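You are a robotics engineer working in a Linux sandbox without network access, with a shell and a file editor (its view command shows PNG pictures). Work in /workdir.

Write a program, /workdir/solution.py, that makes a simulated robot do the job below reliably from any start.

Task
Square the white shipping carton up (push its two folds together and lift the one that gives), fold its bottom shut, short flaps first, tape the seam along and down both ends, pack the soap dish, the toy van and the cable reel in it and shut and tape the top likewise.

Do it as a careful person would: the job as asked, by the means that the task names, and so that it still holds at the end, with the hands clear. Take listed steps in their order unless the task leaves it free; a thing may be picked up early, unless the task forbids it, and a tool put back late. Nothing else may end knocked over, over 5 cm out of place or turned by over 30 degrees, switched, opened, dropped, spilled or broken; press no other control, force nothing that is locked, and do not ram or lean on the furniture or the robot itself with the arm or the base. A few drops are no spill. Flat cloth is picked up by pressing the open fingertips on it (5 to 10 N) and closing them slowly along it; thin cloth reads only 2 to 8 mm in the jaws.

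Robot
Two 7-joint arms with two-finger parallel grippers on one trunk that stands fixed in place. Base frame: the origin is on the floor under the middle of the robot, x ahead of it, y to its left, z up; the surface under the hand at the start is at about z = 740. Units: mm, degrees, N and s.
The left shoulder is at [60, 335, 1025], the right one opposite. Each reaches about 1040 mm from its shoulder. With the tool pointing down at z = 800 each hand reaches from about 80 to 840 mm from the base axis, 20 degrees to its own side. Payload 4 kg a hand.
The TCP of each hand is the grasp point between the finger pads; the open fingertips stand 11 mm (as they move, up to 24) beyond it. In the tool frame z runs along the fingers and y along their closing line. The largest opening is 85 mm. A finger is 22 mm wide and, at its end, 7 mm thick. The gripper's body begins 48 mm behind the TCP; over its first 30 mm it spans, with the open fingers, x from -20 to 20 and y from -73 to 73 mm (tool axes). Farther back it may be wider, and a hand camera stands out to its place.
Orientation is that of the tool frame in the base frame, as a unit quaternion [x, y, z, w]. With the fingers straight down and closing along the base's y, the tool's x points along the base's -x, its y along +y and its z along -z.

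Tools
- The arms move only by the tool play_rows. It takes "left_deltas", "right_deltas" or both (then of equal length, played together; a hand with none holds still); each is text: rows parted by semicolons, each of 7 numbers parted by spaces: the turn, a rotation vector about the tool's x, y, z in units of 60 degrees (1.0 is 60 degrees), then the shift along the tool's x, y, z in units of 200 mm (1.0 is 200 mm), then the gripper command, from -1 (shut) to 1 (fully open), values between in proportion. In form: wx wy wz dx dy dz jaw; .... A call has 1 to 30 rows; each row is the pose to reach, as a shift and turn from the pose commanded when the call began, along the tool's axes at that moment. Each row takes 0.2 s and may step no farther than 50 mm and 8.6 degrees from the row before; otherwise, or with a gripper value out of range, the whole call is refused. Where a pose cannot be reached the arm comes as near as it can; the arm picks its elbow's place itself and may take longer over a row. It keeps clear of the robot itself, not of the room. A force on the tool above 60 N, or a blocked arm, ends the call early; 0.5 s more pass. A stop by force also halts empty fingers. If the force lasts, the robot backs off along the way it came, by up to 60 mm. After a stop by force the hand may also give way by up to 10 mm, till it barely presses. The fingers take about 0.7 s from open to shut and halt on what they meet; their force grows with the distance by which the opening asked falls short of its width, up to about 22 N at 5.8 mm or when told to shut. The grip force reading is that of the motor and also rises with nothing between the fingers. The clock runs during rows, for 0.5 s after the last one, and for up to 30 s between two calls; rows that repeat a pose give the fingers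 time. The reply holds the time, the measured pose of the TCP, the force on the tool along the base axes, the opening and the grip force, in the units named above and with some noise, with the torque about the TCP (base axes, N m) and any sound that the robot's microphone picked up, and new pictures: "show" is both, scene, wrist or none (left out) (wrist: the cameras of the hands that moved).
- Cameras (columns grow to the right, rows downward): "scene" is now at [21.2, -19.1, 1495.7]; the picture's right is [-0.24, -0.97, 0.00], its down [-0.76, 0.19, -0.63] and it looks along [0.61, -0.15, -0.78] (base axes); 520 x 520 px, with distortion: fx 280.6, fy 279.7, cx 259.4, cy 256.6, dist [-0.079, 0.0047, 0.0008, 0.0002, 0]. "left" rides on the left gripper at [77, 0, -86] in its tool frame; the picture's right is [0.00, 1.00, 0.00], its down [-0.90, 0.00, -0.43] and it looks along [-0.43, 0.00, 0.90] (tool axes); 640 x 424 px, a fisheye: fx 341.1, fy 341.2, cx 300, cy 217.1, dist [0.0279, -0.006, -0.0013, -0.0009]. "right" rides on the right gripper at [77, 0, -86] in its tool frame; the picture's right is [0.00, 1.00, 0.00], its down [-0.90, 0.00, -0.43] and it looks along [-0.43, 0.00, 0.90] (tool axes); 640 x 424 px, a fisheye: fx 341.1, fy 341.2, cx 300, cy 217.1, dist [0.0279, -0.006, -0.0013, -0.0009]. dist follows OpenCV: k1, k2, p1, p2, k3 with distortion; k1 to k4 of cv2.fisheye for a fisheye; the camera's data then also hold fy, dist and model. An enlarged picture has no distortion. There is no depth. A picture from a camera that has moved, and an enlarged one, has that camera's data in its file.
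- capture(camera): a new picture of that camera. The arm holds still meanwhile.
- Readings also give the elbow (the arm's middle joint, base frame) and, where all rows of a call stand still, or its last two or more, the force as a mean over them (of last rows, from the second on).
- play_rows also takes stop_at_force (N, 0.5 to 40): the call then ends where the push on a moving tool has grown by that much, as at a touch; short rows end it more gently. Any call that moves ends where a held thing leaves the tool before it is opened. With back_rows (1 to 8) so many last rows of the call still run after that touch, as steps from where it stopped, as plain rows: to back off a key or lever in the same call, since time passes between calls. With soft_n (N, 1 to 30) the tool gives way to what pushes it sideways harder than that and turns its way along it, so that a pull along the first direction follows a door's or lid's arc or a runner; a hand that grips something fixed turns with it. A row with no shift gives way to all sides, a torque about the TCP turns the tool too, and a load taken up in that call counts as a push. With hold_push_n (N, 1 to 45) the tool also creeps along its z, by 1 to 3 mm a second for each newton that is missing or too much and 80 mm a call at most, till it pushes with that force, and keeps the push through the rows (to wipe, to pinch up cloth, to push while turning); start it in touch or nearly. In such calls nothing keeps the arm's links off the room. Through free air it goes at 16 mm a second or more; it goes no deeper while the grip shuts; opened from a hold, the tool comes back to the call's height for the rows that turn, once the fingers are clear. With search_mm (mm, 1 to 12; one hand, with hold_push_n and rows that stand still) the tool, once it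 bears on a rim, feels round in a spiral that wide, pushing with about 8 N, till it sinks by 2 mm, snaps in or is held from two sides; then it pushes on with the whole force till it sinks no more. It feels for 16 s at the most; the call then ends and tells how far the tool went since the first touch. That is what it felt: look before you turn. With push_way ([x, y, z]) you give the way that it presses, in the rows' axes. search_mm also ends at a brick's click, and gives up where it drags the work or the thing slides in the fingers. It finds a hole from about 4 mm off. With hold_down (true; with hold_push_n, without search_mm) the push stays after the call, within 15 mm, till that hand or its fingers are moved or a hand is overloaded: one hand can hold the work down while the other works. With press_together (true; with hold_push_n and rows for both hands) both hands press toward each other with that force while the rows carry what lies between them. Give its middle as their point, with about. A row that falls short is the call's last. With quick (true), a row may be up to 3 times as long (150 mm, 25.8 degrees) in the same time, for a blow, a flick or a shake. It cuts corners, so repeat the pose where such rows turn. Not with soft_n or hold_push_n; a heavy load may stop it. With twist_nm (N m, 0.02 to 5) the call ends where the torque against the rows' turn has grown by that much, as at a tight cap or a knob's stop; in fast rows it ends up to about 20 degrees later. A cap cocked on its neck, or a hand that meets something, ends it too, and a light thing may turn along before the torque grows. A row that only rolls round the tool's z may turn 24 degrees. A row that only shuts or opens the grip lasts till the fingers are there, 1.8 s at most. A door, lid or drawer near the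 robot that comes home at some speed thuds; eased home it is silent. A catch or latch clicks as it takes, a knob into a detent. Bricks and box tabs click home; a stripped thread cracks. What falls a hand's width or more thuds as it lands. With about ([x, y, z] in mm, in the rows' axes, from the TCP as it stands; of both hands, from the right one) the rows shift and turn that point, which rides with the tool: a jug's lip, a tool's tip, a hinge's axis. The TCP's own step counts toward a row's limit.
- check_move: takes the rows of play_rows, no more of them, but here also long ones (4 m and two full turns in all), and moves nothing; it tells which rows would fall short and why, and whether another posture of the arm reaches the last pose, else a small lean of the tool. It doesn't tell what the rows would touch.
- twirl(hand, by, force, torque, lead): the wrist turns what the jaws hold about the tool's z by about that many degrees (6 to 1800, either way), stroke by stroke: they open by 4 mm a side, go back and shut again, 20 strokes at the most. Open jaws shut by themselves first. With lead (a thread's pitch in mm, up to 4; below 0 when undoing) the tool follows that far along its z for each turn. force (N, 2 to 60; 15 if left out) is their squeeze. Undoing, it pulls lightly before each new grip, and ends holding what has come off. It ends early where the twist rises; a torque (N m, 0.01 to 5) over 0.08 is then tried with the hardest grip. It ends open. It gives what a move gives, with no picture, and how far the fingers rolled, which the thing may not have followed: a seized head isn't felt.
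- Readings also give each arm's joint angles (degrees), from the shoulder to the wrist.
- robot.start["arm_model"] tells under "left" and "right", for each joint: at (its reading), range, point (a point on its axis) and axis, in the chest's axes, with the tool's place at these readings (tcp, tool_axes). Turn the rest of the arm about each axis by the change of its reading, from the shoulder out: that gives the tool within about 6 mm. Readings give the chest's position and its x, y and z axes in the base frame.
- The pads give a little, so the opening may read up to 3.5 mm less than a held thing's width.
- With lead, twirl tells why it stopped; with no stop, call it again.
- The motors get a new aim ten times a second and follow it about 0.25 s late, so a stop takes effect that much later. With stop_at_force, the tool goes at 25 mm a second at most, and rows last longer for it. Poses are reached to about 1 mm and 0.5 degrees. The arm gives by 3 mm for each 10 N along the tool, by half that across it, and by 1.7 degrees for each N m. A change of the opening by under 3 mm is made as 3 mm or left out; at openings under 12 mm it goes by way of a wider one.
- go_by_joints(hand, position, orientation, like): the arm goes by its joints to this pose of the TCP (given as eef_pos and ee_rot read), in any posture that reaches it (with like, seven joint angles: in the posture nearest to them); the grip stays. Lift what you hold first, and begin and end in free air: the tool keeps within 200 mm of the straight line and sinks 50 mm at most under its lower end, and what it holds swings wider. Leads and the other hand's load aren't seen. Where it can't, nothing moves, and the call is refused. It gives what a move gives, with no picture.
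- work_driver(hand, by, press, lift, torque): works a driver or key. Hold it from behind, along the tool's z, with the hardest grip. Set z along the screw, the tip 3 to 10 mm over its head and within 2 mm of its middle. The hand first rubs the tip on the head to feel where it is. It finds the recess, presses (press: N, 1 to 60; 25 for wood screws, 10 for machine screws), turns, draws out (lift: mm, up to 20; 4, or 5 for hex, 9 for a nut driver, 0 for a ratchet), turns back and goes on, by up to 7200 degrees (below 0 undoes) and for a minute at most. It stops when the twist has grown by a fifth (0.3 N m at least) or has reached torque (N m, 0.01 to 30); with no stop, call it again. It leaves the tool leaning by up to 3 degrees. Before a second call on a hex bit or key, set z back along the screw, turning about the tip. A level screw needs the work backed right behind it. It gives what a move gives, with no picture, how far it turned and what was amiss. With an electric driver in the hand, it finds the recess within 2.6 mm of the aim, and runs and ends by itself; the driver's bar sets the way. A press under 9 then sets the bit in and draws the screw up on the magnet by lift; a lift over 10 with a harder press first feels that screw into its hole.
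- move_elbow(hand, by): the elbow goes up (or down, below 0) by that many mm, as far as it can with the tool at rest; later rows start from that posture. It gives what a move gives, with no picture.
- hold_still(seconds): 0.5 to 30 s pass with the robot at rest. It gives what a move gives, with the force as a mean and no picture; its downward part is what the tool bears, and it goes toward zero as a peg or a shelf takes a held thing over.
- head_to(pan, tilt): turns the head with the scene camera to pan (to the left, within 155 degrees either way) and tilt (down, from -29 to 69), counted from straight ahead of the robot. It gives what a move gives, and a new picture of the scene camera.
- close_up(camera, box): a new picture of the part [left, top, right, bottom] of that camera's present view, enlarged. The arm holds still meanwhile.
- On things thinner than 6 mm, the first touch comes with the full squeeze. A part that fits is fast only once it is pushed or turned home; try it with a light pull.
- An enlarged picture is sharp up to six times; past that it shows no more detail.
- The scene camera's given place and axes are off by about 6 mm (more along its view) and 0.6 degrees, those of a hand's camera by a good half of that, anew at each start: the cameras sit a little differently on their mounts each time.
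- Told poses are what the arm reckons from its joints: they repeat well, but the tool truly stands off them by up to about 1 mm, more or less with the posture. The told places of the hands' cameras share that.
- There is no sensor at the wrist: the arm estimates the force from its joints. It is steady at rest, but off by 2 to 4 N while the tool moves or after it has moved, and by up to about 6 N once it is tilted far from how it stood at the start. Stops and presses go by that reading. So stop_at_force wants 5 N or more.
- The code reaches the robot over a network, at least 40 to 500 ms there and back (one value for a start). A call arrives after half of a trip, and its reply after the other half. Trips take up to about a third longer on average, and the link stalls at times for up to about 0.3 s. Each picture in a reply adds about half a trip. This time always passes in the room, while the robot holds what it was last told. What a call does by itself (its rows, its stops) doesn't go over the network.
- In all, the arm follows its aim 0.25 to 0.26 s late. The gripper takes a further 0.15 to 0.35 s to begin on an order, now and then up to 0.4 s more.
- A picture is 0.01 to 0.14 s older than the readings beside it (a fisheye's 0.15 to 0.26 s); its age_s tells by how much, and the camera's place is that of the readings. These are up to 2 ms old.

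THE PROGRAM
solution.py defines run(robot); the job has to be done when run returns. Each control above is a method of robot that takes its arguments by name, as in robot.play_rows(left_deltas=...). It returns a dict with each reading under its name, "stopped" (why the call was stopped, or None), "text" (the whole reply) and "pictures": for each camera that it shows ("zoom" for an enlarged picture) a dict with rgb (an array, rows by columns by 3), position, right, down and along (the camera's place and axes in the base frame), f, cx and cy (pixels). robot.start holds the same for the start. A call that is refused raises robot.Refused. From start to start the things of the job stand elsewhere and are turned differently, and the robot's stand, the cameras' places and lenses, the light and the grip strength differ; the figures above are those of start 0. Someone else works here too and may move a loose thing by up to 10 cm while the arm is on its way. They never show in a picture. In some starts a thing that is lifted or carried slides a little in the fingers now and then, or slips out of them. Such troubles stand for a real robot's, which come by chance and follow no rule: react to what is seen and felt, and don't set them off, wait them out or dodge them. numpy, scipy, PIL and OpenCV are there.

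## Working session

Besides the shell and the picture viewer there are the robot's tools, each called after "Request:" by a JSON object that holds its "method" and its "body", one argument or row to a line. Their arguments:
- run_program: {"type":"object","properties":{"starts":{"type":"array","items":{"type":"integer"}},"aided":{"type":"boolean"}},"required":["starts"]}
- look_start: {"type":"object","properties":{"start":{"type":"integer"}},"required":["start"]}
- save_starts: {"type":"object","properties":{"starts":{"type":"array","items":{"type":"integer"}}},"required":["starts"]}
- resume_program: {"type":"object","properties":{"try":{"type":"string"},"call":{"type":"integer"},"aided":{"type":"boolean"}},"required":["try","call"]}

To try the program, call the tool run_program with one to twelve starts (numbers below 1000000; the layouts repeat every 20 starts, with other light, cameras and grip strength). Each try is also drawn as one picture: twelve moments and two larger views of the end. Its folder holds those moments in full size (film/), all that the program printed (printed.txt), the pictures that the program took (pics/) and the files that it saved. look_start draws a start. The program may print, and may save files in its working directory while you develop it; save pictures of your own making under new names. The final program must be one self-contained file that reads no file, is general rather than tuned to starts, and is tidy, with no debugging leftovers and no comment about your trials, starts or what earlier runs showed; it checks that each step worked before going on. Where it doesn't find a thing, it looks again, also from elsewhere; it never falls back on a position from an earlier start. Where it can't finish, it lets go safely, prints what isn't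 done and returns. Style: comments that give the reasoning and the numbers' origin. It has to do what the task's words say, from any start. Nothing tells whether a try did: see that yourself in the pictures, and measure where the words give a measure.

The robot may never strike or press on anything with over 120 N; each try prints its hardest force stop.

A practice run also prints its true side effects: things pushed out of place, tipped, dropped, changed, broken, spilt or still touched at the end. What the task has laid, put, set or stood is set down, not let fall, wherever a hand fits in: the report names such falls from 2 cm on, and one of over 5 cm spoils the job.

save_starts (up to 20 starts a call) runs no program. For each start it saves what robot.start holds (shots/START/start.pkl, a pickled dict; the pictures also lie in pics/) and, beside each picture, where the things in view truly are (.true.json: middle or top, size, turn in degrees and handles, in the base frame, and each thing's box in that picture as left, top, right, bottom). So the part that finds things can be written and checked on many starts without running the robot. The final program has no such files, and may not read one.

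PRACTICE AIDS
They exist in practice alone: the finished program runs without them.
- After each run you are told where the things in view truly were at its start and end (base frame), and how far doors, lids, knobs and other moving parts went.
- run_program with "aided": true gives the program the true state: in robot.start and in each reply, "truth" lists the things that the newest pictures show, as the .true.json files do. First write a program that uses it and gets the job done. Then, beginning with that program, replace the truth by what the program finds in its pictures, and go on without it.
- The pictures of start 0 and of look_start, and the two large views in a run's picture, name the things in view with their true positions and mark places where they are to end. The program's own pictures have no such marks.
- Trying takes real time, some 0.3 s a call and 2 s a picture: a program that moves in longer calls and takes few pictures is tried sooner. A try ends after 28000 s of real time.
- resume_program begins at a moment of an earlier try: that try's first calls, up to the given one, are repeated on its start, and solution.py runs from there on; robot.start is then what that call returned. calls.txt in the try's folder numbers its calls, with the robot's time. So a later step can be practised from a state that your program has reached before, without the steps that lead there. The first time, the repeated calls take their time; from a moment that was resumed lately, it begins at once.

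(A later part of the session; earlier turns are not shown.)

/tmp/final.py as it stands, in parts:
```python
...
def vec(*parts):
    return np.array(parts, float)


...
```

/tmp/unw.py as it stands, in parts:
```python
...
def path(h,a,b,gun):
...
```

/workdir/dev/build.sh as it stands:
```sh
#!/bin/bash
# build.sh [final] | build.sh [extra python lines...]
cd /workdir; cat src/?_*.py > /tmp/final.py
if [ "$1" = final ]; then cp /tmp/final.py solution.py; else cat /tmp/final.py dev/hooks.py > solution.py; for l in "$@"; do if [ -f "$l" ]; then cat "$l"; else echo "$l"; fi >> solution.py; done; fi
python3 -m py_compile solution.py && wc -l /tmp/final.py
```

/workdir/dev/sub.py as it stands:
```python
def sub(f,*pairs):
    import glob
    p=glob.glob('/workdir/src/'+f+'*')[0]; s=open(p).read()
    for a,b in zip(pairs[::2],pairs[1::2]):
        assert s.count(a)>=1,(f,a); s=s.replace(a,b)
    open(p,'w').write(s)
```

View /workdir/runs/047_start3/film.png

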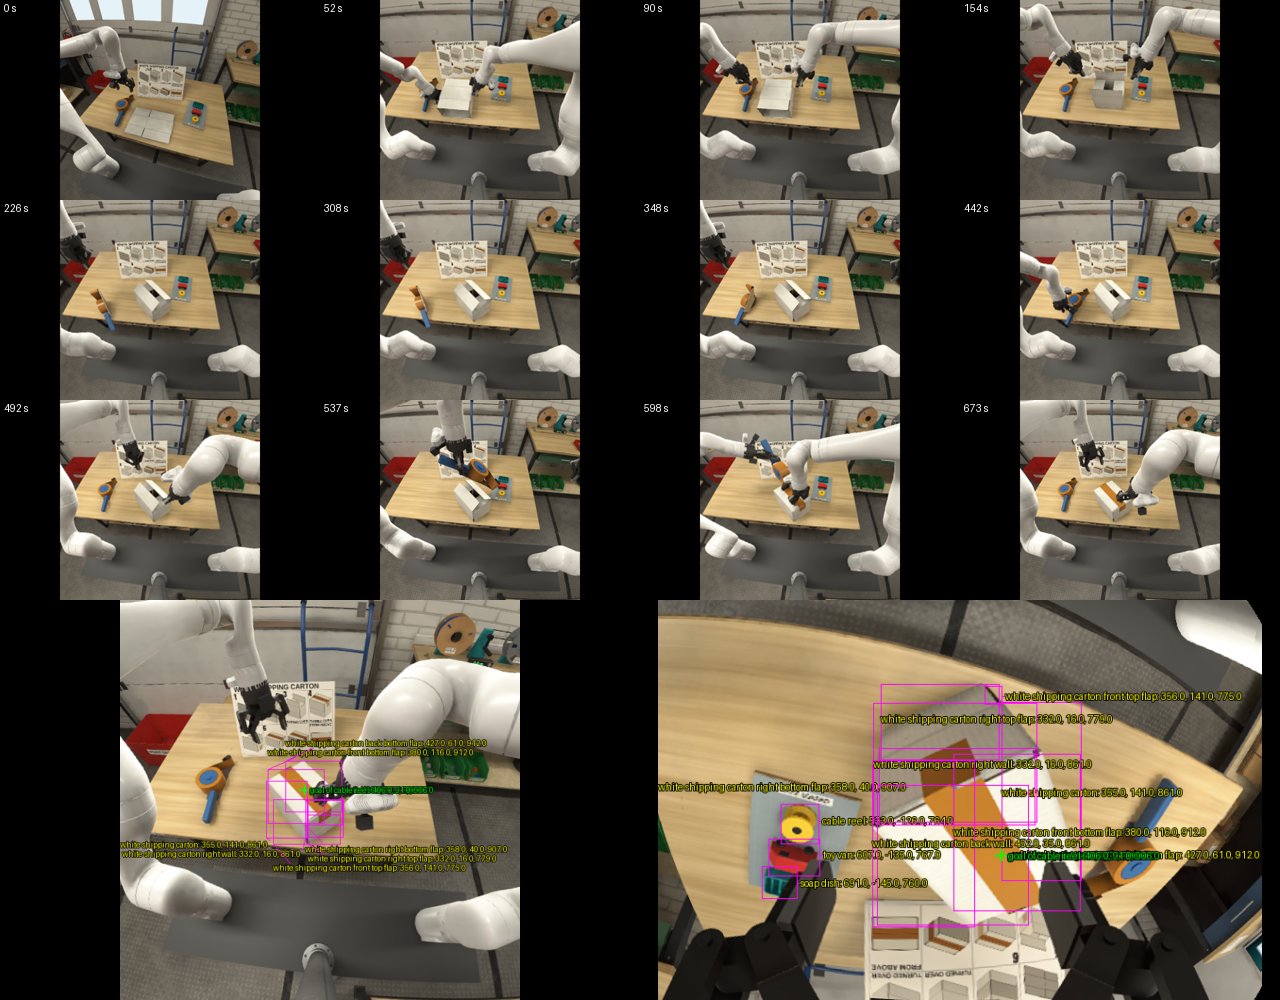

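```bash
cd /workdir; python3 - <<'E'
import sys; sys.path.insert(0,'dev')
from sub import sub
sub('g','vec(0, -70 * side, 85)','vec(0, -70 * side, 96)','vec(0, y * side, 85)','vec(0, y * side, 96)')
E
dev/build.sh; timeout 500 python3 dev/mock.py 0 2>&1 | tail -3
```

```text
1620 /tmp/final.py
('tape the top', 'gun-fingers') 1 (-14, 0, 'seat', 'tape', 'one', '[ 380.  120. 1150.][  30.   10.   -3.   77.    1.   94. -139.]')
('tape the top', 'armarm') 1 (1, 0, 'hold_down', 'lay_strip', 'tape', '[ 542.  164. 1032.][ 123.  -44.  114.  108.  147.  -38. -123.]')
('tape the top', 'carton') 1 (-5, 0, 'hold_down', 'lay_strip', 'tape', '[ 276.  -76. 1094.][ 40.  -3. -39. 123.  65.  30. -78.]')
```

Request:
{"method": "run_program", "body": {
  "starts": [21,22,23,24,25,27,29,30,31,32,34,35],
  "aided": true
}}

```text
start 21: the program ran to its end; ended at 3163 s after 977 calls; force stops 0; side effects: none; picture: runs/048_start21/film.png
truly, at the start (base frame, mm): soap dish middle [546.0, -284.0, 760.0], turned -121.0 degrees; white shipping carton inside top [341.0, 153.0, 813.0], turned -91.0 degrees; toy van middle [473.0, -240.0, 767.0], turned -121.0 degrees; cable reel middle [409.0, -201.0, 764.0], turned -121.0 degrees; picking board middle [473.0, -240.0, 744.0], turned -121.0 degrees; white shipping carton left top flap middle [469.0, 181.0, 748.0], turned to 0.0 degrees (shut 90.0, open 0.0); white shipping carton right top flap middle [464.0, -20.0, 744.0], turned to -0.0 degrees (shut 90.0, open 0.0); white shipping carton front top flap middle [472.0, 150.0, 742.0], turned to 0.0 degrees (shut 90.0, open 0.0); white shipping carton left wall middle [386.0, 182.0, 748.0], turned to 2.0 degrees (shut 90.0, open 0.0); white shipping carton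 back top flap middle [469.0, 10.0, 751.0], turned to 0.0 degrees (shut 90.0, open 0.0); white shipping carton right wall middle [382.0, -18.0, 744.0], turned to 2.0 degrees (shut 90.0, open 0.0); blue tape gun middle [447.0, 438.0, 769.0], turned -6.0 degrees; white shipping carton back wall middle [382.0, 12.0, 751.0], turned to 178.0 degrees (shut 90.0, open 0.0); white shipping carton left bottom flap middle [304.0, 184.0, 748.0], turned to 0.0 degrees (shut 90.0, open 0.0); carton leaflet middle [765.0, 146.0, 873.0], turned -83.0 degrees; white shipping carton front bottom flap middle [299.0, 154.0, 742.0], turned to 0.0 degrees (shut 90.0, open 0.0)
truly, at the end (base frame, mm): white shipping carton middle [373.0, 111.0, 861.0], turned -140.0 degrees; soap dish middle [546.0, -284.0, 760.0], turned -121.0 degrees; white shipping carton inside top [420.0, 56.0, 906.0], turned -140.0 degrees; toy van middle [473.0, -240.0, 767.0], turned -121.0 degrees; cable reel middle [409.0, -201.0, 764.0], turned -121.0 degrees; white shipping carton left bottom flap middle [467.0, 98.0, 908.0], turned to 90.7 degrees (shut 90.0, open 0.0); white shipping carton left wall middle [495.0, 119.0, 861.0], turned to 87.4 degrees (shut 90.0, open 0.0); white shipping carton front bottom flap middle [396.0, 83.0, 912.0], turned to 90.3 degrees (shut 90.0, open 0.0); blue tape gun middle [544.0, 335.0, 767.0], turned -81.0 degrees; white shipping carton back bottom flap middle [438.0, 24.0, 912.0], turned to 90.3 degrees (shut 90.0, open 0.0); carton leaflet middle [765.0, 146.0, 873.0], turned -83.0 degrees; white shipping carton left top flap middle [495.0, 119.0, 779.0], turned to 0.0 degrees (shut 90.0, open 0.0); white shipping carton back wall middle [461.0, -3.0, 861.0],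 turned to 92.6 degrees (shut 90.0, open 0.0); white shipping carton right bottom flap middle [368.0, 10.0, 908.0], turned to 90.1 degrees (shut 90.0, open 0.0); white shipping carton front top flap middle [374.0, 110.0, 775.0], turned to 0.8 degrees (shut 90.0, open 0.0); picking board middle [473.0, -240.0, 744.0], turned -121.0 degrees
truly, parts that move: white shipping carton left top flap turns from 90 (shut) to 0 (open) degrees: 0 at the start, 0 to 0 on the way, 0 at the end; white shipping carton right top flap turns from 90 (shut) to 0 (open) degrees: -0 at the start, -0 to -0 on the way, -0 at the end; white shipping carton front top flap turns from 90 (shut) to 0 (open) degrees: 0 at the start, 0 to 1.1 on the way, 0.8 at the end; white shipping carton left wall turns from 90 (shut) to 0 (open) degrees: 2 at the start, 2 to 135 on the way, 87.4 at the end; white shipping carton back top flap turns from 90 (shut) to 0 (open) degrees: 0 at the start, 0 to 0.9 on the way, 0.9 at the end; white shipping carton right wall turns from 90 (shut) to 0 (open) degrees: 2 at the start, 2 to 135 on the way, 87.4 at the end; white shipping carton back wall turns from 90 (shut) to 0 (open) degrees: 178 at the start, 45 to 178 on the way, 92.6 at the end; white shipping carton left bottom flap turns from 90 (shut) to 0 (open) degrees: 0 at the start, 0 to 150.3 on the way, 90.7 at the end
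Trouble: stopped in row 16 (left hand): the held thing left the tool; the commanded pose is now the measured one
Trouble: stopped in row 16 (left hand): the held thing left the tool; the commanded pose is now the measured one
Trouble: the tape gun does not come to lie hub up
Trouble: the tape gun does not come to lie hub up
Trouble: the tape gun does not come to lie hub up
Trouble: the tape gun does not come to lie hub up
Trouble: the tape gun does not come to lie hub up
Trouble: the tape gun does not come to lie hub up
FAIL 5 tape the bottom

start 22: the program ran to its end; ended at 842 s after 441 calls; force stops 0; side effects: none; picture: runs/048_start22/film.png
truly, at the start (base frame, mm): soap dish middle [599.0, -203.0, 760.0], turned -105.0 degrees; white shipping carton inside top [307.0, 175.0, 813.0], turned -80.0 degrees; toy van middle [517.0, -181.0, 767.0], turned -105.0 degrees; cable reel middle [444.0, -162.0, 764.0], turned -105.0 degrees; picking board middle [517.0, -181.0, 744.0], turned -105.0 degrees; white shipping carton left top flap middle [427.0, 226.0, 748.0], turned to 0.0 degrees (shut 90.0, open 0.0); white shipping carton front top flap middle [436.0, 197.0, 742.0], turned to 0.0 degrees (shut 90.0, open 0.0); carton leaflet middle [696.0, 157.0, 873.0], turned -90.0 degrees; white shipping carton left wall middle [346.0, 212.0, 748.0], turned to 2.0 degrees (shut 90.0, open 0.0); white shipping carton right top flap middle [462.0, 29.0, 744.0], turned to -0.0 degrees (shut 90.0, open 0.0); white shipping carton back top flap middle [460.0, 60.0, 751.0], turned to 0.0 degrees (shut 90.0, open 0.0); white shipping carton right wall middle [380.0, 15.0, 744.0], turned to 2.0 degrees (shut 90.0, open 0.0); white shipping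 carton back wall middle [375.0, 45.0, 751.0], turned to 178.0 degrees (shut 90.0, open 0.0); white shipping carton left bottom flap middle [265.0, 198.0, 748.0], turned to 0.0 degrees (shut 90.0, open 0.0); white shipping carton front bottom flap middle [266.0, 168.0, 742.0], turned to 0.0 degrees (shut 90.0, open 0.0); white shipping carton right bottom flap middle [299.0, 1.0, 744.0], turned to -0.0 degrees (shut 90.0, open 0.0)
truly, at the end (base frame, mm): white shipping carton middle [453.0, 12.0, 792.0], turned -138.0 degrees; blue tape gun middle [425.0, 536.0, 769.0], turned 7.0 degrees; white shipping carton left top flap middle [452.0, 106.0, 839.0], turned to 90.0 degrees (shut 90.0, open 0.0); white shipping carton back top flap middle [376.0, 87.0, 843.0], turned to 90.3 degrees (shut 90.0, open 0.0)
truly, parts that move: white shipping carton left top flap turns from 90 (shut) to 0 (open) degrees: 0 at the start, -0.6 to 147.9 on the way, 90 at the end; white shipping carton front top flap turns from 90 (shut) to 0 (open) degrees: 0 at the start, -75.2 to 90.4 on the way, 90.3 at the end; white shipping carton left wall turns from 90 (shut) to 0 (open) degrees: 2 at the start, 2 to 135 on the way, 87.2 at the end; white shipping carton right top flap turns from 90 (shut) to 0 (open) degrees: -0 at the start, -0.4 to 145.9 on the way, 90.1 at the end; white shipping carton back top flap turns from 90 (shut) to 0 (open) degrees: 0 at the start, -72.9 to 90.3 on the way, 90.3 at the end; white shipping carton right wall turns from 90 (shut) to 0 (open) degrees: 2 at the start, 2 to 135 on the way, 87.2 at the end; white shipping carton back wall turns from 90 (shut) to 0 (open) degrees: 178 at the start, 45 to 178 on the way, 92.8 at the end; white shipping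 carton left bottom flap turns from 90 (shut) to 0 (open) degrees: 0 at the start, 0 to 147.8 on the way, 89.7 at the end
END t842

start 23: the program ran to its end; ended at 907 s after 433 calls; force stops 0; side effects: none; picture: runs/048_start23/film.png
truly, at the start (base frame, mm): white shipping carton middle [421.0, 272.0, 742.0], turned -89.0 degrees; soap dish middle [691.0, -145.0, 760.0], turned -97.0 degrees; white shipping carton inside top [376.0, 271.0, 813.0], turned -89.0 degrees; toy van middle [607.0, -135.0, 767.0], turned -97.0 degrees; cable reel middle [533.0, -126.0, 764.0], turned -97.0 degrees; blue tape gun middle [471.0, 474.0, 769.0], turned 6.0 degrees; picking board middle [607.0, -135.0, 744.0], turned -97.0 degrees; white shipping carton left top flap middle [502.0, 303.0, 748.0], turned to 0.0 degrees (shut 90.0, open 0.0); white shipping carton left wall middle [420.0, 302.0, 748.0], turned to 2.0 degrees (shut 90.0, open 0.0); white shipping carton front top flap middle [507.0, 273.0, 742.0], turned to 0.0 degrees (shut 90.0, open 0.0); white shipping carton right top flap middle [506.0, 103.0, 744.0], turned to -0.0 degrees (shut 90.0, open 0.0); white shipping carton back top flap middle [510.0, 133.0, 751.0], turned to 0.0 degrees (shut 90.0, open 0.0); white shipping carton right wall middle [424.0, 101.0, 744.0], turned to 2.0 degrees (shut 90.0, open 0.0); white shipping carton left bottom flap middle [338.0, 300.0, 748.0], turned to 0.0 degrees (shut 90.0, open 0.0); white shipping carton back wall middle [423.0, 132.0, 751.0], turned to 178.0 degrees (shut 90.0, open 0.0); white shipping carton front bottom flap middle [334.0, 270.0, 742.0], turned to 0.0 degrees (shut 90.0, open 0.0)
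truly, at the end (base frame, mm): white shipping carton middle [464.0, 55.0, 792.0], turned -134.0 degrees; white shipping carton left top flap middle [458.0, 149.0, 839.0], turned to 90.0 degrees (shut 90.0, open 0.0); white shipping carton back top flap middle [382.0, 125.0, 843.0], turned to 90.3 degrees (shut 90.0, open 0.0); blue tape gun middle [474.0, 474.0, 769.0], turned 7.0 degrees; white shipping carton left wall middle [481.0, 176.0, 792.0], turned to 87.3 degrees (shut 90.0, open 0.0); white shipping carton back wall middle [357.0, 150.0, 792.0], turned to 92.7 degrees (shut 90.0, open 0.0); white shipping carton front top flap middle [439.0, 80.0, 843.0], turned to 90.3 degrees (shut 90.0, open 0.0)
truly, parts that move: white shipping carton left top flap turns from 90 (shut) to 0 (open) degrees: 0 at the start, -0.6 to 149.3 on the way, 90 at the end; white shipping carton left wall turns from 90 (shut) to 0 (open) degrees: 2 at the start, 2 to 135 on the way, 87.3 at the end; white shipping carton front top flap turns from 90 (shut) to 0 (open) degrees: 0 at the start, -75.2 to 90.4 on the way, 90.3 at the end; white shipping carton right top flap turns from 90 (shut) to 0 (open) degrees: -0 at the start, -0.1 to 147.2 on the way, 90.1 at the end; white shipping carton back top flap turns from 90 (shut) to 0 (open) degrees: 0 at the start, -73.1 to 90.3 on the way, 90.3 at the end; white shipping carton right wall turns from 90 (shut) to 0 (open) degrees: 2 at the start, 2 to 135 on the way, 87.3 at the end; white shipping carton left bottom flap turns from 90 (shut) to 0 (open) degrees: 0 at the start, 0 to 146.8 on the way, 89.7 at the end; white shipping carton back wall turns from 90 (shut) to 0 (open) degrees: 178 at the start, 45 to 178 on the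 way, 92.7 at the end
END t906

start 24: the program ran to its end; ended at 810 s after 435 calls; force stops 0; side effects: none; picture: runs/048_start24/film.png
truly, at the start (base frame, mm): soap dish middle [461.0, -168.0, 760.0], turned 7.0 degrees; white shipping carton inside top [296.0, 180.0, 813.0], turned -90.0 degrees; toy van middle [470.0, -252.0, 767.0], turned 7.0 degrees; cable reel middle [479.0, -327.0, 764.0], turned 7.0 degrees; white shipping carton left top flap middle [423.0, 211.0, 748.0], turned to 0.0 degrees (shut 90.0, open 0.0); picking board middle [470.0, -252.0, 744.0], turned 7.0 degrees; white shipping carton front top flap middle [427.0, 181.0, 742.0], turned to 0.0 degrees (shut 90.0, open 0.0); carton leaflet middle [692.0, 93.0, 873.0], turned -92.0 degrees; white shipping carton left wall middle [341.0, 211.0, 748.0], turned to 2.0 degrees (shut 90.0, open 0.0); blue tape gun middle [434.0, 423.0, 769.0], turned -14.0 degrees; white shipping carton back top flap middle [428.0, 41.0, 751.0], turned to 0.0 degrees (shut 90.0, open 0.0); white shipping carton left bottom flap middle [258.0, 210.0, 748.0], turned to 0.0 degrees (shut 90.0, open 0.0); white shipping carton right top flap middle [425.0, 11.0, 744.0], turned to -0.0 degrees (shut 90.0, open 0.0); white shipping carton back wall middle [342.0, 41.0, 751.0], turned to 178.0 degrees (shut 90.0, open 0.0); white shipping carton front bottom flap middle [255.0, 180.0, 742.0], turned to 0.0 degrees (shut 90.0, open 0.0); white shipping carton right wall middle [342.0, 10.0, 744.0], turned to 2.0 degrees (shut 90.0, open 0.0)
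truly, at the end (base frame, mm): white shipping carton middle [443.0, 13.0, 792.0], turned -139.0 degrees; blue tape gun middle [437.0, 424.0, 769.0], turned -14.0 degrees; white shipping carton left top flap middle [443.0, 107.0, 839.0], turned to 90.0 degrees (shut 90.0, open 0.0); white shipping carton back top flap middle [366.0, 90.0, 843.0], turned to 90.3 degrees (shut 90.0, open 0.0); picking board middle [471.0, -252.0, 744.0], turned 7.0 degrees; white shipping carton left wall middle [469.0, 132.0, 792.0], turned to 87.2 degrees (shut 90.0, open 0.0)
truly, parts that move: white shipping carton left top flap turns from 90 (shut) to 0 (open) degrees: 0 at the start, -0.2 to 145.7 on the way, 90 at the end; white shipping carton front top flap turns from 90 (shut) to 0 (open) degrees: 0 at the start, -75.2 to 90.4 on the way, 90.3 at the end; white shipping carton left wall turns from 90 (shut) to 0 (open) degrees: 2 at the start, 2 to 135 on the way, 87.2 at the end; white shipping carton back top flap turns from 90 (shut) to 0 (open) degrees: 0 at the start, -73 to 90.3 on the way, 90.3 at the end; white shipping carton left bottom flap turns from 90 (shut) to 0 (open) degrees: 0 at the start, 0 to 151.7 on the way, 89.7 at the end; white shipping carton right top flap turns from 90 (shut) to 0 (open) degrees: -0 at the start, -0.7 to 148.5 on the way, 90.1 at the end; white shipping carton back wall turns from 90 (shut) to 0 (open) degrees: 178 at the start, 45 to 178 on the way, 92.8 at the end; white shipping carton front bottom flap turns from 90 (shut) to 0 (open) degrees: 0 at the start, 0 to 90.4 on the way, 90.2 at the end
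END t810

start 25: the program ran to its end; ended at 867 s after 434 calls; force stops 0; side effects: none; picture: runs/048_start25/film.png
truly, at the start (base frame, mm): white shipping carton middle [453.0, 198.0, 742.0], turned -98.0 degrees; soap dish middle [567.0, -134.0, 760.0], turned -61.0 degrees; white shipping carton inside top [409.0, 204.0, 813.0], turned -98.0 degrees; toy van middle [492.0, -175.0, 767.0], turned -61.0 degrees; cable reel middle [426.0, -211.0, 764.0], turned -61.0 degrees; blue tape gun middle [508.0, 445.0, 769.0], turned -21.0 degrees; picking board middle [492.0, -175.0, 744.0], turned -61.0 degrees; white shipping carton right top flap middle [512.0, 18.0, 744.0], turned to -0.0 degrees (shut 90.0, open 0.0); white shipping carton back top flap middle [520.0, 47.0, 751.0], turned to 0.0 degrees (shut 90.0, open 0.0); white shipping carton left top flap middle [539.0, 216.0, 748.0], turned to 0.0 degrees (shut 90.0, open 0.0); white shipping carton right wall middle [430.0, 29.0, 744.0], turned to 2.0 degrees (shut 90.0, open 0.0); white shipping carton left wall middle [457.0, 227.0, 748.0], turned to 2.0 degrees (shut 90.0, open 0.0); white shipping carton back wall middle [434.0, 59.0, 751.0], turned to 178.0 degrees (shut 90.0, open 0.0); white shipping carton front top flap middle [539.0, 186.0, 742.0], turned to 0.0 degrees (shut 90.0, open 0.0); white shipping carton left bottom flap middle [376.0, 239.0, 748.0], turned to 0.0 degrees (shut 90.0, open 0.0); white shipping carton right bottom flap middle [348.0, 40.0, 744.0], turned to -0.0 degrees (shut 90.0, open 0.0)
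truly, at the end (base frame, mm): white shipping carton middle [484.0, 32.0, 792.0], turned -137.0 degrees; blue tape gun middle [516.0, 441.0, 769.0], turned -21.0 degrees; white shipping carton left top flap middle [482.0, 129.0, 839.0], turned to 90.0 degrees (shut 90.0, open 0.0); white shipping carton back top flap middle [408.0, 109.0, 843.0], turned to 90.3 degrees (shut 90.0, open 0.0); white shipping carton back wall middle [384.0, 135.0, 792.0], turned to 90.8 degrees (shut 90.0, open 0.0); white shipping carton left wall middle [507.0, 154.0, 792.0], turned to 89.2 degrees (shut 90.0, open 0.0)
truly, parts that move: white shipping carton right top flap turns from 90 (shut) to 0 (open) degrees: -0 at the start, -0.2 to 148.7 on the way, 90 at the end; white shipping carton back top flap turns from 90 (shut) to 0 (open) degrees: 0 at the start, -72.7 to 90.4 on the way, 90.3 at the end; white shipping carton left top flap turns from 90 (shut) to 0 (open) degrees: 0 at the start, 0 to 146 on the way, 90 at the end; white shipping carton right wall turns from 90 (shut) to 0 (open) degrees: 2 at the start, 2 to 135 on the way, 89.2 at the end; white shipping carton left wall turns from 90 (shut) to 0 (open) degrees: 2 at the start, 2 to 135 on the way, 89.2 at the end; white shipping carton back wall turns from 90 (shut) to 0 (open) degrees: 178 at the start, 45 to 178 on the way, 90.8 at the end; white shipping carton front top flap turns from 90 (shut) to 0 (open) degrees: 0 at the start, -75.8 to 90.3 on the way, 90.3 at the end; white shipping carton left bottom flap turns from 90 (shut) to 0 (open) degrees: 0 at the start, 0 to 141.2 on the way, 89.7 at the end
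END t867

start 27: the program ran to its end; ended at 1022 s after 487 calls; force stops 0; side effects: none; picture: runs/048_start27/film.png
truly, at the start (base frame, mm): soap dish middle [660.0, -284.0, 760.0], turned -122.0 degrees; white shipping carton inside top [370.0, 229.0, 813.0], turned -97.0 degrees; toy van middle [588.0, -240.0, 767.0], turned -122.0 degrees; cable reel middle [524.0, -200.0, 764.0], turned -122.0 degrees; white shipping carton left top flap middle [500.0, 243.0, 748.0], turned to 0.0 degrees (shut 90.0, open 0.0); white shipping carton left wall middle [418.0, 253.0, 748.0], turned to 2.0 degrees (shut 90.0, open 0.0); white shipping carton front top flap middle [500.0, 212.0, 742.0], turned to 0.0 degrees (shut 90.0, open 0.0); picking board middle [588.0, -240.0, 744.0], turned -122.0 degrees; white shipping carton left bottom flap middle [337.0, 263.0, 748.0], turned to 0.0 degrees (shut 90.0, open 0.0); white shipping carton front bottom flap middle [329.0, 234.0, 742.0], turned to 0.0 degrees (shut 90.0, open 0.0); carton leaflet middle [729.0, 163.0, 873.0], turned -89.0 degrees; white shipping carton back top flap middle [483.0, 74.0, 751.0], turned to 0.0 degrees (shut 90.0, open 0.0); white shipping carton back wall middle [397.0, 84.0, 751.0], turned to 178.0 degrees (shut 90.0, open 0.0); blue tape gun middle [492.0, 495.0, 769.0], turned 9.0 degrees; white shipping carton right top flap middle [475.0, 44.0, 744.0], turned to -0.0 degrees (shut 90.0, open 0.0); white shipping carton right wall middle [394.0, 54.0, 744.0], turned to 2.0 degrees (shut 90.0, open 0.0)
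truly, at the end (base frame, mm): white shipping carton middle [463.0, 5.0, 792.0], turned -138.0 degrees; blue tape gun middle [493.0, 496.0, 769.0], turned 9.0 degrees; white shipping carton left top flap middle [463.0, 100.0, 839.0], turned to 90.0 degrees (shut 90.0, open 0.0); white shipping carton back top flap middle [387.0, 82.0, 843.0], turned to 90.3 degrees (shut 90.0, open 0.0)
truly, parts that move: white shipping carton left top flap turns from 90 (shut) to 0 (open) degrees: 0 at the start, -0.7 to 149.4 on the way, 90 at the end; white shipping carton left wall turns from 90 (shut) to 0 (open) degrees: 2 at the start, 2 to 135 on the way, 87.9 at the end; white shipping carton front top flap turns from 90 (shut) to 0 (open) degrees: 0 at the start, -75.4 to 90.4 on the way, 90.3 at the end; white shipping carton left bottom flap turns from 90 (shut) to 0 (open) degrees: 0 at the start, 0 to 147.3 on the way, 89.7 at the end; white shipping carton front bottom flap turns from 90 (shut) to 0 (open) degrees: 0 at the start, 0 to 90.3 on the way, 90.1 at the end; white shipping carton back top flap turns from 90 (shut) to 0 (open) degrees: 0 at the start, -74 to 90.3 on the way, 90.3 at the end; white shipping carton back wall turns from 90 (shut) to 0 (open) degrees: 178 at the start, 45 to 178 on the way, 92.1 at the end; white shipping carton right top flap turns from 90 (shut) to 0 (open) degrees: -0 at the start, -0.9 to 143 on the way, 90.1 at the end
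Trouble: the long flaps did not both lie flat
Trouble: the long flaps did not both lie flat
END t1022

start 29: the program ran to its end; ended at 1183 s after 582 calls; force stops 0; side effects: none; picture: runs/048_start29/film.png
truly, at the start (base frame, mm): soap dish middle [558.0, -192.0, 760.0], turned 10.0 degrees; white shipping carton inside top [342.0, 163.0, 813.0], turned -79.0 degrees; toy van middle [572.0, -276.0, 767.0], turned 10.0 degrees; cable reel middle [585.0, -349.0, 764.0], turned 10.0 degrees; white shipping carton left top flap middle [461.0, 217.0, 748.0], turned to 0.0 degrees (shut 90.0, open 0.0); white shipping carton front top flap middle [471.0, 188.0, 742.0], turned to 0.0 degrees (shut 90.0, open 0.0); white shipping carton left wall middle [380.0, 201.0, 748.0], turned to 2.0 degrees (shut 90.0, open 0.0); white shipping carton back top flap middle [498.0, 51.0, 751.0], turned to 0.0 degrees (shut 90.0, open 0.0); white shipping carton back wall middle [413.0, 34.0, 751.0], turned to 178.0 degrees (shut 90.0, open 0.0); carton leaflet middle [771.0, 103.0, 873.0], turned -97.0 degrees; white shipping carton left bottom flap middle [299.0, 185.0, 748.0], turned to 0.0 degrees (shut 90.0, open 0.0); blue tape gun middle [474.0, 425.0, 769.0], turned -3.0 degrees; white shipping carton front bottom flap middle [301.0, 154.0, 742.0], turned to 0.0 degrees (shut 90.0, open 0.0); white shipping carton back bottom flap middle [328.0, 17.0, 751.0], turned to 0.0 degrees (shut 90.0, open 0.0); white shipping carton right bottom flap middle [338.0, -12.0, 744.0], turned to -0.0 degrees (shut 90.0, open 0.0); picking board middle [572.0, -276.0, 744.0], turned 10.0 degrees
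truly, at the end (base frame, mm): white shipping carton middle [462.0, 11.0, 792.0], turned -138.0 degrees; blue tape gun middle [474.0, 427.0, 769.0], turned -4.0 degrees; white shipping carton left top flap middle [462.0, 106.0, 839.0], turned to 90.0 degrees (shut 90.0, open 0.0); white shipping carton back top flap middle [385.0, 88.0, 843.0], turned to 90.3 degrees (shut 90.0, open 0.0)
truly, parts that move: white shipping carton left top flap turns from 90 (shut) to 0 (open) degrees: 0 at the start, -1.2 to 146.2 on the way, 90 at the end; white shipping carton front top flap turns from 90 (shut) to 0 (open) degrees: 0 at the start, -75 to 90.4 on the way, 90.3 at the end; white shipping carton left wall turns from 90 (shut) to 0 (open) degrees: 2 at the start, 2 to 135 on the way, 87.4 at the end; white shipping carton back top flap turns from 90 (shut) to 0 (open) degrees: 0 at the start, -73 to 90.3 on the way, 90.3 at the end; white shipping carton back wall turns from 90 (shut) to 0 (open) degrees: 178 at the start, 45 to 178 on the way, 92.6 at the end; white shipping carton left bottom flap turns from 90 (shut) to 0 (open) degrees: 0 at the start, 0 to 146.9 on the way, 89.7 at the end; white shipping carton front bottom flap turns from 90 (shut) to 0 (open) degrees: 0 at the start, 0 to 90.3 on the way, 90.2 at the end; white shipping carton back bottom flap turns from 90 (shut) to 0 (open) degrees: 0 at the start, 0 to 90.4 on the way, 90 at the end
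Trouble: stopped in row 10 (left hand): the held thing left the tool; the commanded pose is now the measured one
Trouble: stopped in row 10 (left hand): the held thing left the tool; the commanded pose is now the measured one
Trouble: stopped in row 17 (right hand): the held thing left the tool; the commanded pose is now the measured one
END t1183

start 30: the program ran to its end; ended at 1030 s after 632 calls; force stops 0; side effects: none; picture: runs/048_start30/film.png
truly, at the start (base frame, mm): soap dish middle [473.0, -322.0, 760.0], turned 70.0 degrees; white shipping carton inside top [370.0, 29.0, 813.0], turned -88.0 degrees; toy van middle [553.0, -350.0, 767.0], turned 70.0 degrees; cable reel middle [624.0, -375.0, 764.0], turned 70.0 degrees; white shipping carton left wall middle [413.0, 61.0, 748.0], turned to 2.0 degrees (shut 90.0, open 0.0); white shipping carton left bottom flap middle [331.0, 58.0, 748.0], turned to 0.0 degrees (shut 90.0, open 0.0); white shipping carton front bottom flap middle [328.0, 28.0, 742.0], turned to 0.0 degrees (shut 90.0, open 0.0); white shipping carton left top flap middle [496.0, 63.0, 748.0], turned to 0.0 degrees (shut 90.0, open 0.0); white shipping carton front top flap middle [501.0, 33.0, 742.0], turned to 0.0 degrees (shut 90.0, open 0.0); white shipping carton back wall middle [418.0, -109.0, 751.0], turned to 178.0 degrees (shut 90.0, open 0.0); picking board middle [553.0, -350.0, 744.0], turned 70.0 degrees; white shipping carton back bottom flap middle [332.0, -112.0, 751.0], turned to 0.0 degrees (shut 90.0, open 0.0); white shipping carton right wall middle [419.0, -140.0, 744.0], turned to 2.0 degrees (shut 90.0, open 0.0); white shipping carton right bottom flap middle [337.0,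 -142.0, 744.0], turned to -0.0 degrees (shut 90.0, open 0.0); white shipping carton back top flap middle [505.0, -107.0, 751.0], turned to 0.0 degrees (shut 90.0, open 0.0); white shipping carton right top flap middle [502.0, -137.0, 744.0], turned to -0.0 degrees (shut 90.0, open 0.0)
truly, at the end (base frame, mm): white shipping carton middle [527.0, 57.0, 792.0], turned -91.0 degrees; soap dish middle [472.0, -7.0, 758.0], turned -1.0 degrees; white shipping carton inside top [455.0, 57.0, 748.0], turned -91.0 degrees; toy van middle [472.0, 55.0, 762.0], turned 0.0 degrees; cable reel middle [624.0, -375.0, 764.0], turned 70.0 degrees; white shipping carton left top flap middle [456.0, 157.0, 875.0], turned to 0.0 degrees (shut 90.0, open 0.0); blue tape gun middle [457.0, 311.0, 769.0], turned -23.0 degrees; white shipping carton left wall middle [456.0, 157.0, 792.0], turned to 88.0 degrees (shut 90.0, open 0.0); picking board middle [553.0, -350.0, 744.0], turned 70.0 degrees; white shipping carton back top flap middle [360.0, 54.0, 870.0], turned to -40.3 degrees (shut 90.0, open 0.0); white shipping carton right top flap middle [454.0, -47.0, 875.0], turned to -0.1 degrees (shut 90.0, open 0.0)
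truly, parts that move: white shipping carton left wall turns from 90 (shut) to 0 (open) degrees: 2 at the start, 2 to 135 on the way, 88 at the end; white shipping carton left bottom flap turns from 90 (shut) to 0 (open) degrees: 0 at the start, 0 to 143.7 on the way, 90 at the end; white shipping carton front bottom flap turns from 90 (shut) to 0 (open) degrees: 0 at the start, 0 to 90.4 on the way, 90.3 at the end; white shipping carton left top flap turns from 90 (shut) to 0 (open) degrees: 0 at the start, 0 to 0 on the way, 0 at the end; white shipping carton front top flap turns from 90 (shut) to 0 (open) degrees: 0 at the start, -75 to 1.9 on the way, -40.5 at the end; white shipping carton back wall turns from 90 (shut) to 0 (open) degrees: 178 at the start, 45 to 178 on the way, 92 at the end; white shipping carton back bottom flap turns from 90 (shut) to 0 (open) degrees: 0 at the start, 0 to 90.5 on the way, 90.3 at the end; white shipping carton right wall turns from 90 (shut) to 0 (open) degrees: 2 at the start, 2 to 135 on the way, 88 at the end
Trouble: the cable reel does not stay in one place
Trouble: the cable reel does not stay in one place
Trouble: the cable reel does not stay in one place
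Trouble: the cable reel does not stay in one place
Trouble: the cable reel does not stay in one place
Trouble: the cable reel does not stay in one place
Trouble: the cable reel does not stay in one place
Trouble: the cable reel does not stay in one place
FAIL 11 pack the cable reel

start 31: the program ran to its end; ended at 841 s after 437 calls; force stops 0; side effects: none; picture: runs/048_start31/film.png
truly, at the start (base frame, mm): white shipping carton middle [415.0, 239.0, 742.0], turned -104.0 degrees; soap dish middle [596.0, -185.0, 760.0], turned -80.0 degrees; white shipping carton inside top [372.0, 249.0, 813.0], turned -104.0 degrees; toy van middle [512.0, -199.0, 767.0], turned -80.0 degrees; cable reel middle [438.0, -211.0, 764.0], turned -80.0 degrees; picking board middle [512.0, -199.0, 744.0], turned -80.0 degrees; blue tape gun middle [444.0, 493.0, 769.0], turned 4.0 degrees; white shipping carton right top flap middle [455.0, 54.0, 744.0], turned to -0.0 degrees (shut 90.0, open 0.0); white shipping carton back top flap middle [466.0, 82.0, 751.0], turned to 0.0 degrees (shut 90.0, open 0.0); white shipping carton left top flap middle [502.0, 249.0, 748.0], turned to 0.0 degrees (shut 90.0, open 0.0); white shipping carton left wall middle [422.0, 268.0, 748.0], turned to 2.0 degrees (shut 90.0, open 0.0); white shipping carton front top flap middle [499.0, 218.0, 742.0], turned to 0.0 degrees (shut 90.0, open 0.0); white shipping carton right wall middle [375.0, 73.0, 744.0], turned to 2.0 degrees (shut 90.0, open 0.0); white shipping carton left bottom flap middle [342.0, 288.0, 748.0], turned to 0.0 degrees (shut 90.0, open 0.0); white shipping carton back wall middle [382.0, 103.0, 751.0], turned to 178.0 degrees (shut 90.0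, open 0.0); white shipping carton front bottom flap middle [331.0, 259.0, 742.0], turned to 0.0 degrees (shut 90.0, open 0.0)
truly, at the end (base frame, mm): white shipping carton middle [462.0, 11.0, 792.0], turned -138.0 degrees; blue tape gun middle [446.0, 494.0, 769.0], turned 4.0 degrees; white shipping carton left top flap middle [462.0, 105.0, 839.0], turned to 90.0 degrees (shut 90.0, open 0.0); white shipping carton back top flap middle [386.0, 87.0, 843.0], turned to 90.3 degrees (shut 90.0, open 0.0)
truly, parts that move: white shipping carton right top flap turns from 90 (shut) to 0 (open) degrees: -0 at the start, -0.4 to 146.8 on the way, 90 at the end; white shipping carton back top flap turns from 90 (shut) to 0 (open) degrees: 0 at the start, -73.9 to 90.3 on the way, 90.3 at the end; white shipping carton left top flap turns from 90 (shut) to 0 (open) degrees: 0 at the start, -0.3 to 147.6 on the way, 90 at the end; white shipping carton left wall turns from 90 (shut) to 0 (open) degrees: 2 at the start, 2 to 135 on the way, 87.3 at the end; white shipping carton front top flap turns from 90 (shut) to 0 (open) degrees: 0 at the start, -75.5 to 90.3 on the way, 90.3 at the end; white shipping carton right wall turns from 90 (shut) to 0 (open) degrees: 2 at the start, 2 to 135 on the way, 87.3 at the end; white shipping carton left bottom flap turns from 90 (shut) to 0 (open) degrees: 0 at the start, 0 to 147.5 on the way, 89.7 at the end; white shipping carton back wall turns from 90 (shut) to 0 (open) degrees: 178 at the start, 45 to 178 on the way, 92.7 at the end
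END t841

start 32: the program ran to its end; ended at 1068 s after 562 calls; force stops 0; side effects: none; picture: runs/048_start32/film.png
truly, at the start (base frame, mm): soap dish middle [433.0, -96.0, 760.0], turned -8.0 degrees; white shipping carton inside top [326.0, 272.0, 813.0], turned -97.0 degrees; toy van middle [420.0, -180.0, 767.0], turned -8.0 degrees; cable reel middle [410.0, -254.0, 764.0], turned -8.0 degrees; picking board middle [420.0, -180.0, 744.0], turned -8.0 degrees; white shipping carton right wall middle [350.0, 98.0, 744.0], turned to 2.0 degrees (shut 90.0, open 0.0); white shipping carton left top flap middle [456.0, 287.0, 748.0], turned to 0.0 degrees (shut 90.0, open 0.0); white shipping carton back wall middle [353.0, 128.0, 751.0], turned to 178.0 degrees (shut 90.0, open 0.0); white shipping carton left wall middle [374.0, 297.0, 748.0], turned to 2.0 degrees (shut 90.0, open 0.0); white shipping carton back top flap middle [439.0, 118.0, 751.0], turned to 0.0 degrees (shut 90.0, open 0.0); blue tape gun middle [417.0, 470.0, 769.0], turned 5.0 degrees; white shipping carton front top flap middle [456.0, 257.0, 742.0], turned to 0.0 degrees (shut 90.0, open 0.0); white shipping carton right bottom flap middle [268.0, 108.0, 744.0], turned to -0.0 degrees (shut 90.0, open 0.0); white shipping carton back bottom flap middle [268.0, 139.0, 751.0], turned to 0.0 degrees (shut 90.0, open 0.0); white shipping carton left bottom flap middle [292.0, 307.0, 748.0], turned to 0.0 degrees (shut 90.0, open 0.0); white shipping carton front bottom flap middle [284.0, 277.0, 742.0], turned to 0.0 degrees (shut 90.0, open 0.0)
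truly, at the end (base frame, mm): white shipping carton middle [463.0, 25.0, 792.0], turned -137.0 degrees; blue tape gun middle [419.0, 469.0, 769.0], turned 5.0 degrees; white shipping carton left top flap middle [461.0, 119.0, 839.0], turned to 90.0 degrees (shut 90.0, open 0.0); white shipping carton back top flap middle [385.0, 99.0, 843.0], turned to 90.3 degrees (shut 90.0, open 0.0); white shipping carton left wall middle [486.0, 145.0, 792.0], turned to 87.3 degrees (shut 90.0, open 0.0); white shipping carton back wall middle [360.0, 125.0, 792.0], turned to 92.7 degrees (shut 90.0, open 0.0)
truly, parts that move: white shipping carton right wall turns from 90 (shut) to 0 (open) degrees: 2 at the start, 2 to 135 on the way, 87.3 at the end; white shipping carton left top flap turns from 90 (shut) to 0 (open) degrees: 0 at the start, 0 to 145.5 on the way, 90 at the end; white shipping carton back wall turns from 90 (shut) to 0 (open) degrees: 178 at the start, 45 to 178 on the way, 92.7 at the end; white shipping carton left wall turns from 90 (shut) to 0 (open) degrees: 2 at the start, 2 to 135 on the way, 87.3 at the end; white shipping carton back top flap turns from 90 (shut) to 0 (open) degrees: 0 at the start, -74.7 to 90.3 on the way, 90.3 at the end; white shipping carton front top flap turns from 90 (shut) to 0 (open) degrees: 0 at the start, -75.2 to 90.4 on the way, 90.3 at the end; white shipping carton right bottom flap turns from 90 (shut) to 0 (open) degrees: -0 at the start, -0 to 146.8 on the way, 89.7 at the end; white shipping carton back bottom flap turns from 90 (shut) to 0 (open) degrees: 0 at the start, 0 to 90.3 on the way, 90 at the end
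Trouble: the long flaps did not both lie flat
Trouble: the long flaps did not both lie flat
Trouble: the cable reel is not in the carton
Trouble: the cable reel does not stay in one place
END t1068

start 34: the program ran to its end; ended at 948 s after 428 calls; force stops 0; side effects: none; picture: runs/048_start34/film.png
truly, at the start (base frame, mm): soap dish middle [513.0, -115.0, 760.0], turned -37.0 degrees; white shipping carton inside top [321.0, 274.0, 813.0], turned -85.0 degrees; toy van middle [462.0, -183.0, 767.0], turned -37.0 degrees; cable reel middle [417.0, -243.0, 764.0], turned -37.0 degrees; white shipping carton left top flap middle [444.0, 316.0, 748.0], turned to 0.0 degrees (shut 90.0, open 0.0); picking board middle [462.0, -183.0, 744.0], turned -37.0 degrees; white shipping carton front top flap middle [451.0, 286.0, 742.0], turned to 0.0 degrees (shut 90.0, open 0.0); white shipping carton left wall middle [362.0, 308.0, 748.0], turned to 2.0 degrees (shut 90.0, open 0.0); blue tape gun middle [441.0, 551.0, 769.0], turned 16.0 degrees; white shipping carton right top flap middle [462.0, 116.0, 744.0], turned to -0.0 degrees (shut 90.0, open 0.0); carton leaflet middle [721.0, 148.0, 873.0], turned -90.0 degrees; white shipping carton back top flap middle [463.0, 147.0, 751.0], turned to 0.0 degrees (shut 90.0, open 0.0); white shipping carton right wall middle [380.0, 109.0, 744.0], turned to 2.0 degrees (shut 90.0, open 0.0); white shipping carton left bottom flap middle [280.0, 301.0, 748.0], turned to 0.0 degrees (shut 90.0, open 0.0); white shipping carton back wall middle [377.0, 139.0, 751.0], turned to 178.0 degrees (shut 90.0, open 0.0); white shipping carton front bottom flap middle [279.0, 271.0, 742.0], turned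 to 0.0 degrees (shut 90.0, open 0.0)
truly, at the end (base frame, mm): white shipping carton middle [463.0, 43.0, 792.0], turned -135.0 degrees; white shipping carton left top flap middle [459.0, 137.0, 839.0], turned to 90.0 degrees (shut 90.0, open 0.0); white shipping carton back top flap middle [383.0, 115.0, 843.0], turned to 90.3 degrees (shut 90.0, open 0.0); blue tape gun middle [445.0, 553.0, 769.0], turned 17.0 degrees; white shipping carton left wall middle [483.0, 163.0, 792.0], turned to 87.2 degrees (shut 90.0, open 0.0); white shipping carton back wall middle [358.0, 140.0, 792.0], turned to 92.8 degrees (shut 90.0, open 0.0); white shipping carton front top flap middle [438.0, 68.0, 843.0], turned to 90.3 degrees (shut 90.0, open 0.0)
truly, parts that move: white shipping carton left top flap turns from 90 (shut) to 0 (open) degrees: 0 at the start, 0 to 146.1 on the way, 90 at the end; white shipping carton front top flap turns from 90 (shut) to 0 (open) degrees: 0 at the start, -75.3 to 90.4 on the way, 90.3 at the end; white shipping carton left wall turns from 90 (shut) to 0 (open) degrees: 2 at the start, 2 to 135 on the way, 87.2 at the end; white shipping carton right top flap turns from 90 (shut) to 0 (open) degrees: -0 at the start, -0.5 to 147.8 on the way, 90.1 at the end; white shipping carton back top flap turns from 90 (shut) to 0 (open) degrees: 0 at the start, -72.1 to 90.3 on the way, 90.3 at the end; white shipping carton right wall turns from 90 (shut) to 0 (open) degrees: 2 at the start, 2 to 135 on the way, 87.2 at the end; white shipping carton left bottom flap turns from 90 (shut) to 0 (open) degrees: 0 at the start, 0 to 150.5 on the way, 89.7 at the end; white shipping carton back wall turns from 90 (shut) to 0 (open) degrees: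 178 at the start, 45 to 178 on the way, 92.8 at the end
END t947

start 35: the program ran to its end; ended at 780 s after 406 calls; force stops 0; side effects: none; picture: runs/048_start35/film.png
truly, at the start (base frame, mm): soap dish middle [484.0, -229.0, 760.0], turned 3.0 degrees; white shipping carton inside top [384.0, 131.0, 813.0], turned -89.0 degrees; toy van middle [489.0, -314.0, 767.0], turned 3.0 degrees; cable reel middle [493.0, -389.0, 764.0], turned 3.0 degrees; picking board middle [489.0, -314.0, 744.0], turned 3.0 degrees; white shipping carton right top flap middle [513.0, -38.0, 744.0], turned to -0.0 degrees (shut 90.0, open 0.0); white shipping carton right wall middle [430.0, -39.0, 744.0], turned to 2.0 degrees (shut 90.0, open 0.0); white shipping carton back top flap middle [516.0, -8.0, 751.0], turned to 0.0 degrees (shut 90.0, open 0.0); white shipping carton back wall middle [430.0, -9.0, 751.0], turned to 178.0 degrees (shut 90.0, open 0.0); white shipping carton left wall middle [428.0, 161.0, 748.0], turned to 2.0 degrees (shut 90.0, open 0.0); white shipping carton right bottom flap middle [348.0, -40.0, 744.0], turned to -0.0 degrees (shut 90.0, open 0.0); white shipping carton left bottom flap middle [345.0, 160.0, 748.0], turned to 0.0 degrees (shut 90.0, open 0.0); white shipping carton left top flap middle [510.0, 162.0, 748.0], turned to 0.0 degrees (shut 90.0, open 0.0); white shipping carton back bottom flap middle [344.0, -10.0, 751.0], turned to 0.0 degrees (shut 90.0, open 0.0); white shipping carton front bottom flap middle [342.0, 130.0, 742.0], turned to 0.0 degrees (shut 90.0, open 0.0); white shipping carton front top flap middle [515.0, 132.0, 742.0], turned to 0.0 degrees (shut 90.0, open 0.0)
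truly, at the end (base frame, mm): white shipping carton middle [460.0, 10.0, 792.0], turned -138.0 degrees; blue tape gun middle [510.0, 409.0, 769.0], turned 12.0 degrees; picking board middle [489.0, -314.0, 744.0], turned 3.0 degrees; white shipping carton left top flap middle [461.0, 107.0, 839.0], turned to 90.0 degrees (shut 90.0, open 0.0); white shipping carton back top flap middle [386.0, 89.0, 843.0], turned to 90.3 degrees (shut 90.0, open 0.0)
truly, parts that move: white shipping carton right top flap turns from 90 (shut) to 0 (open) degrees: -0 at the start, -0 to 148.5 on the way, 90 at the end; white shipping carton right wall turns from 90 (shut) to 0 (open) degrees: 2 at the start, 2 to 135 on the way, 88.9 at the end; white shipping carton back top flap turns from 90 (shut) to 0 (open) degrees: 0 at the start, -73.7 to 90.3 on the way, 90.3 at the end; white shipping carton back wall turns from 90 (shut) to 0 (open) degrees: 178 at the start, 45 to 178 on the way, 91.1 at the end; white shipping carton left wall turns from 90 (shut) to 0 (open) degrees: 2 at the start, 2 to 135 on the way, 88.9 at the end; white shipping carton right bottom flap turns from 90 (shut) to 0 (open) degrees: -0 at the start, -0 to 153.9 on the way, 89.8 at the end; white shipping carton left bottom flap turns from 90 (shut) to 0 (open) degrees: 0 at the start, 0 to 141.6 on the way, 89.8 at the end; white shipping carton left top flap turns from 90 (shut) to 0 (open) degrees: 0 at the start, 0 to 146.5 on the way, 90 at the end
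END t779
```

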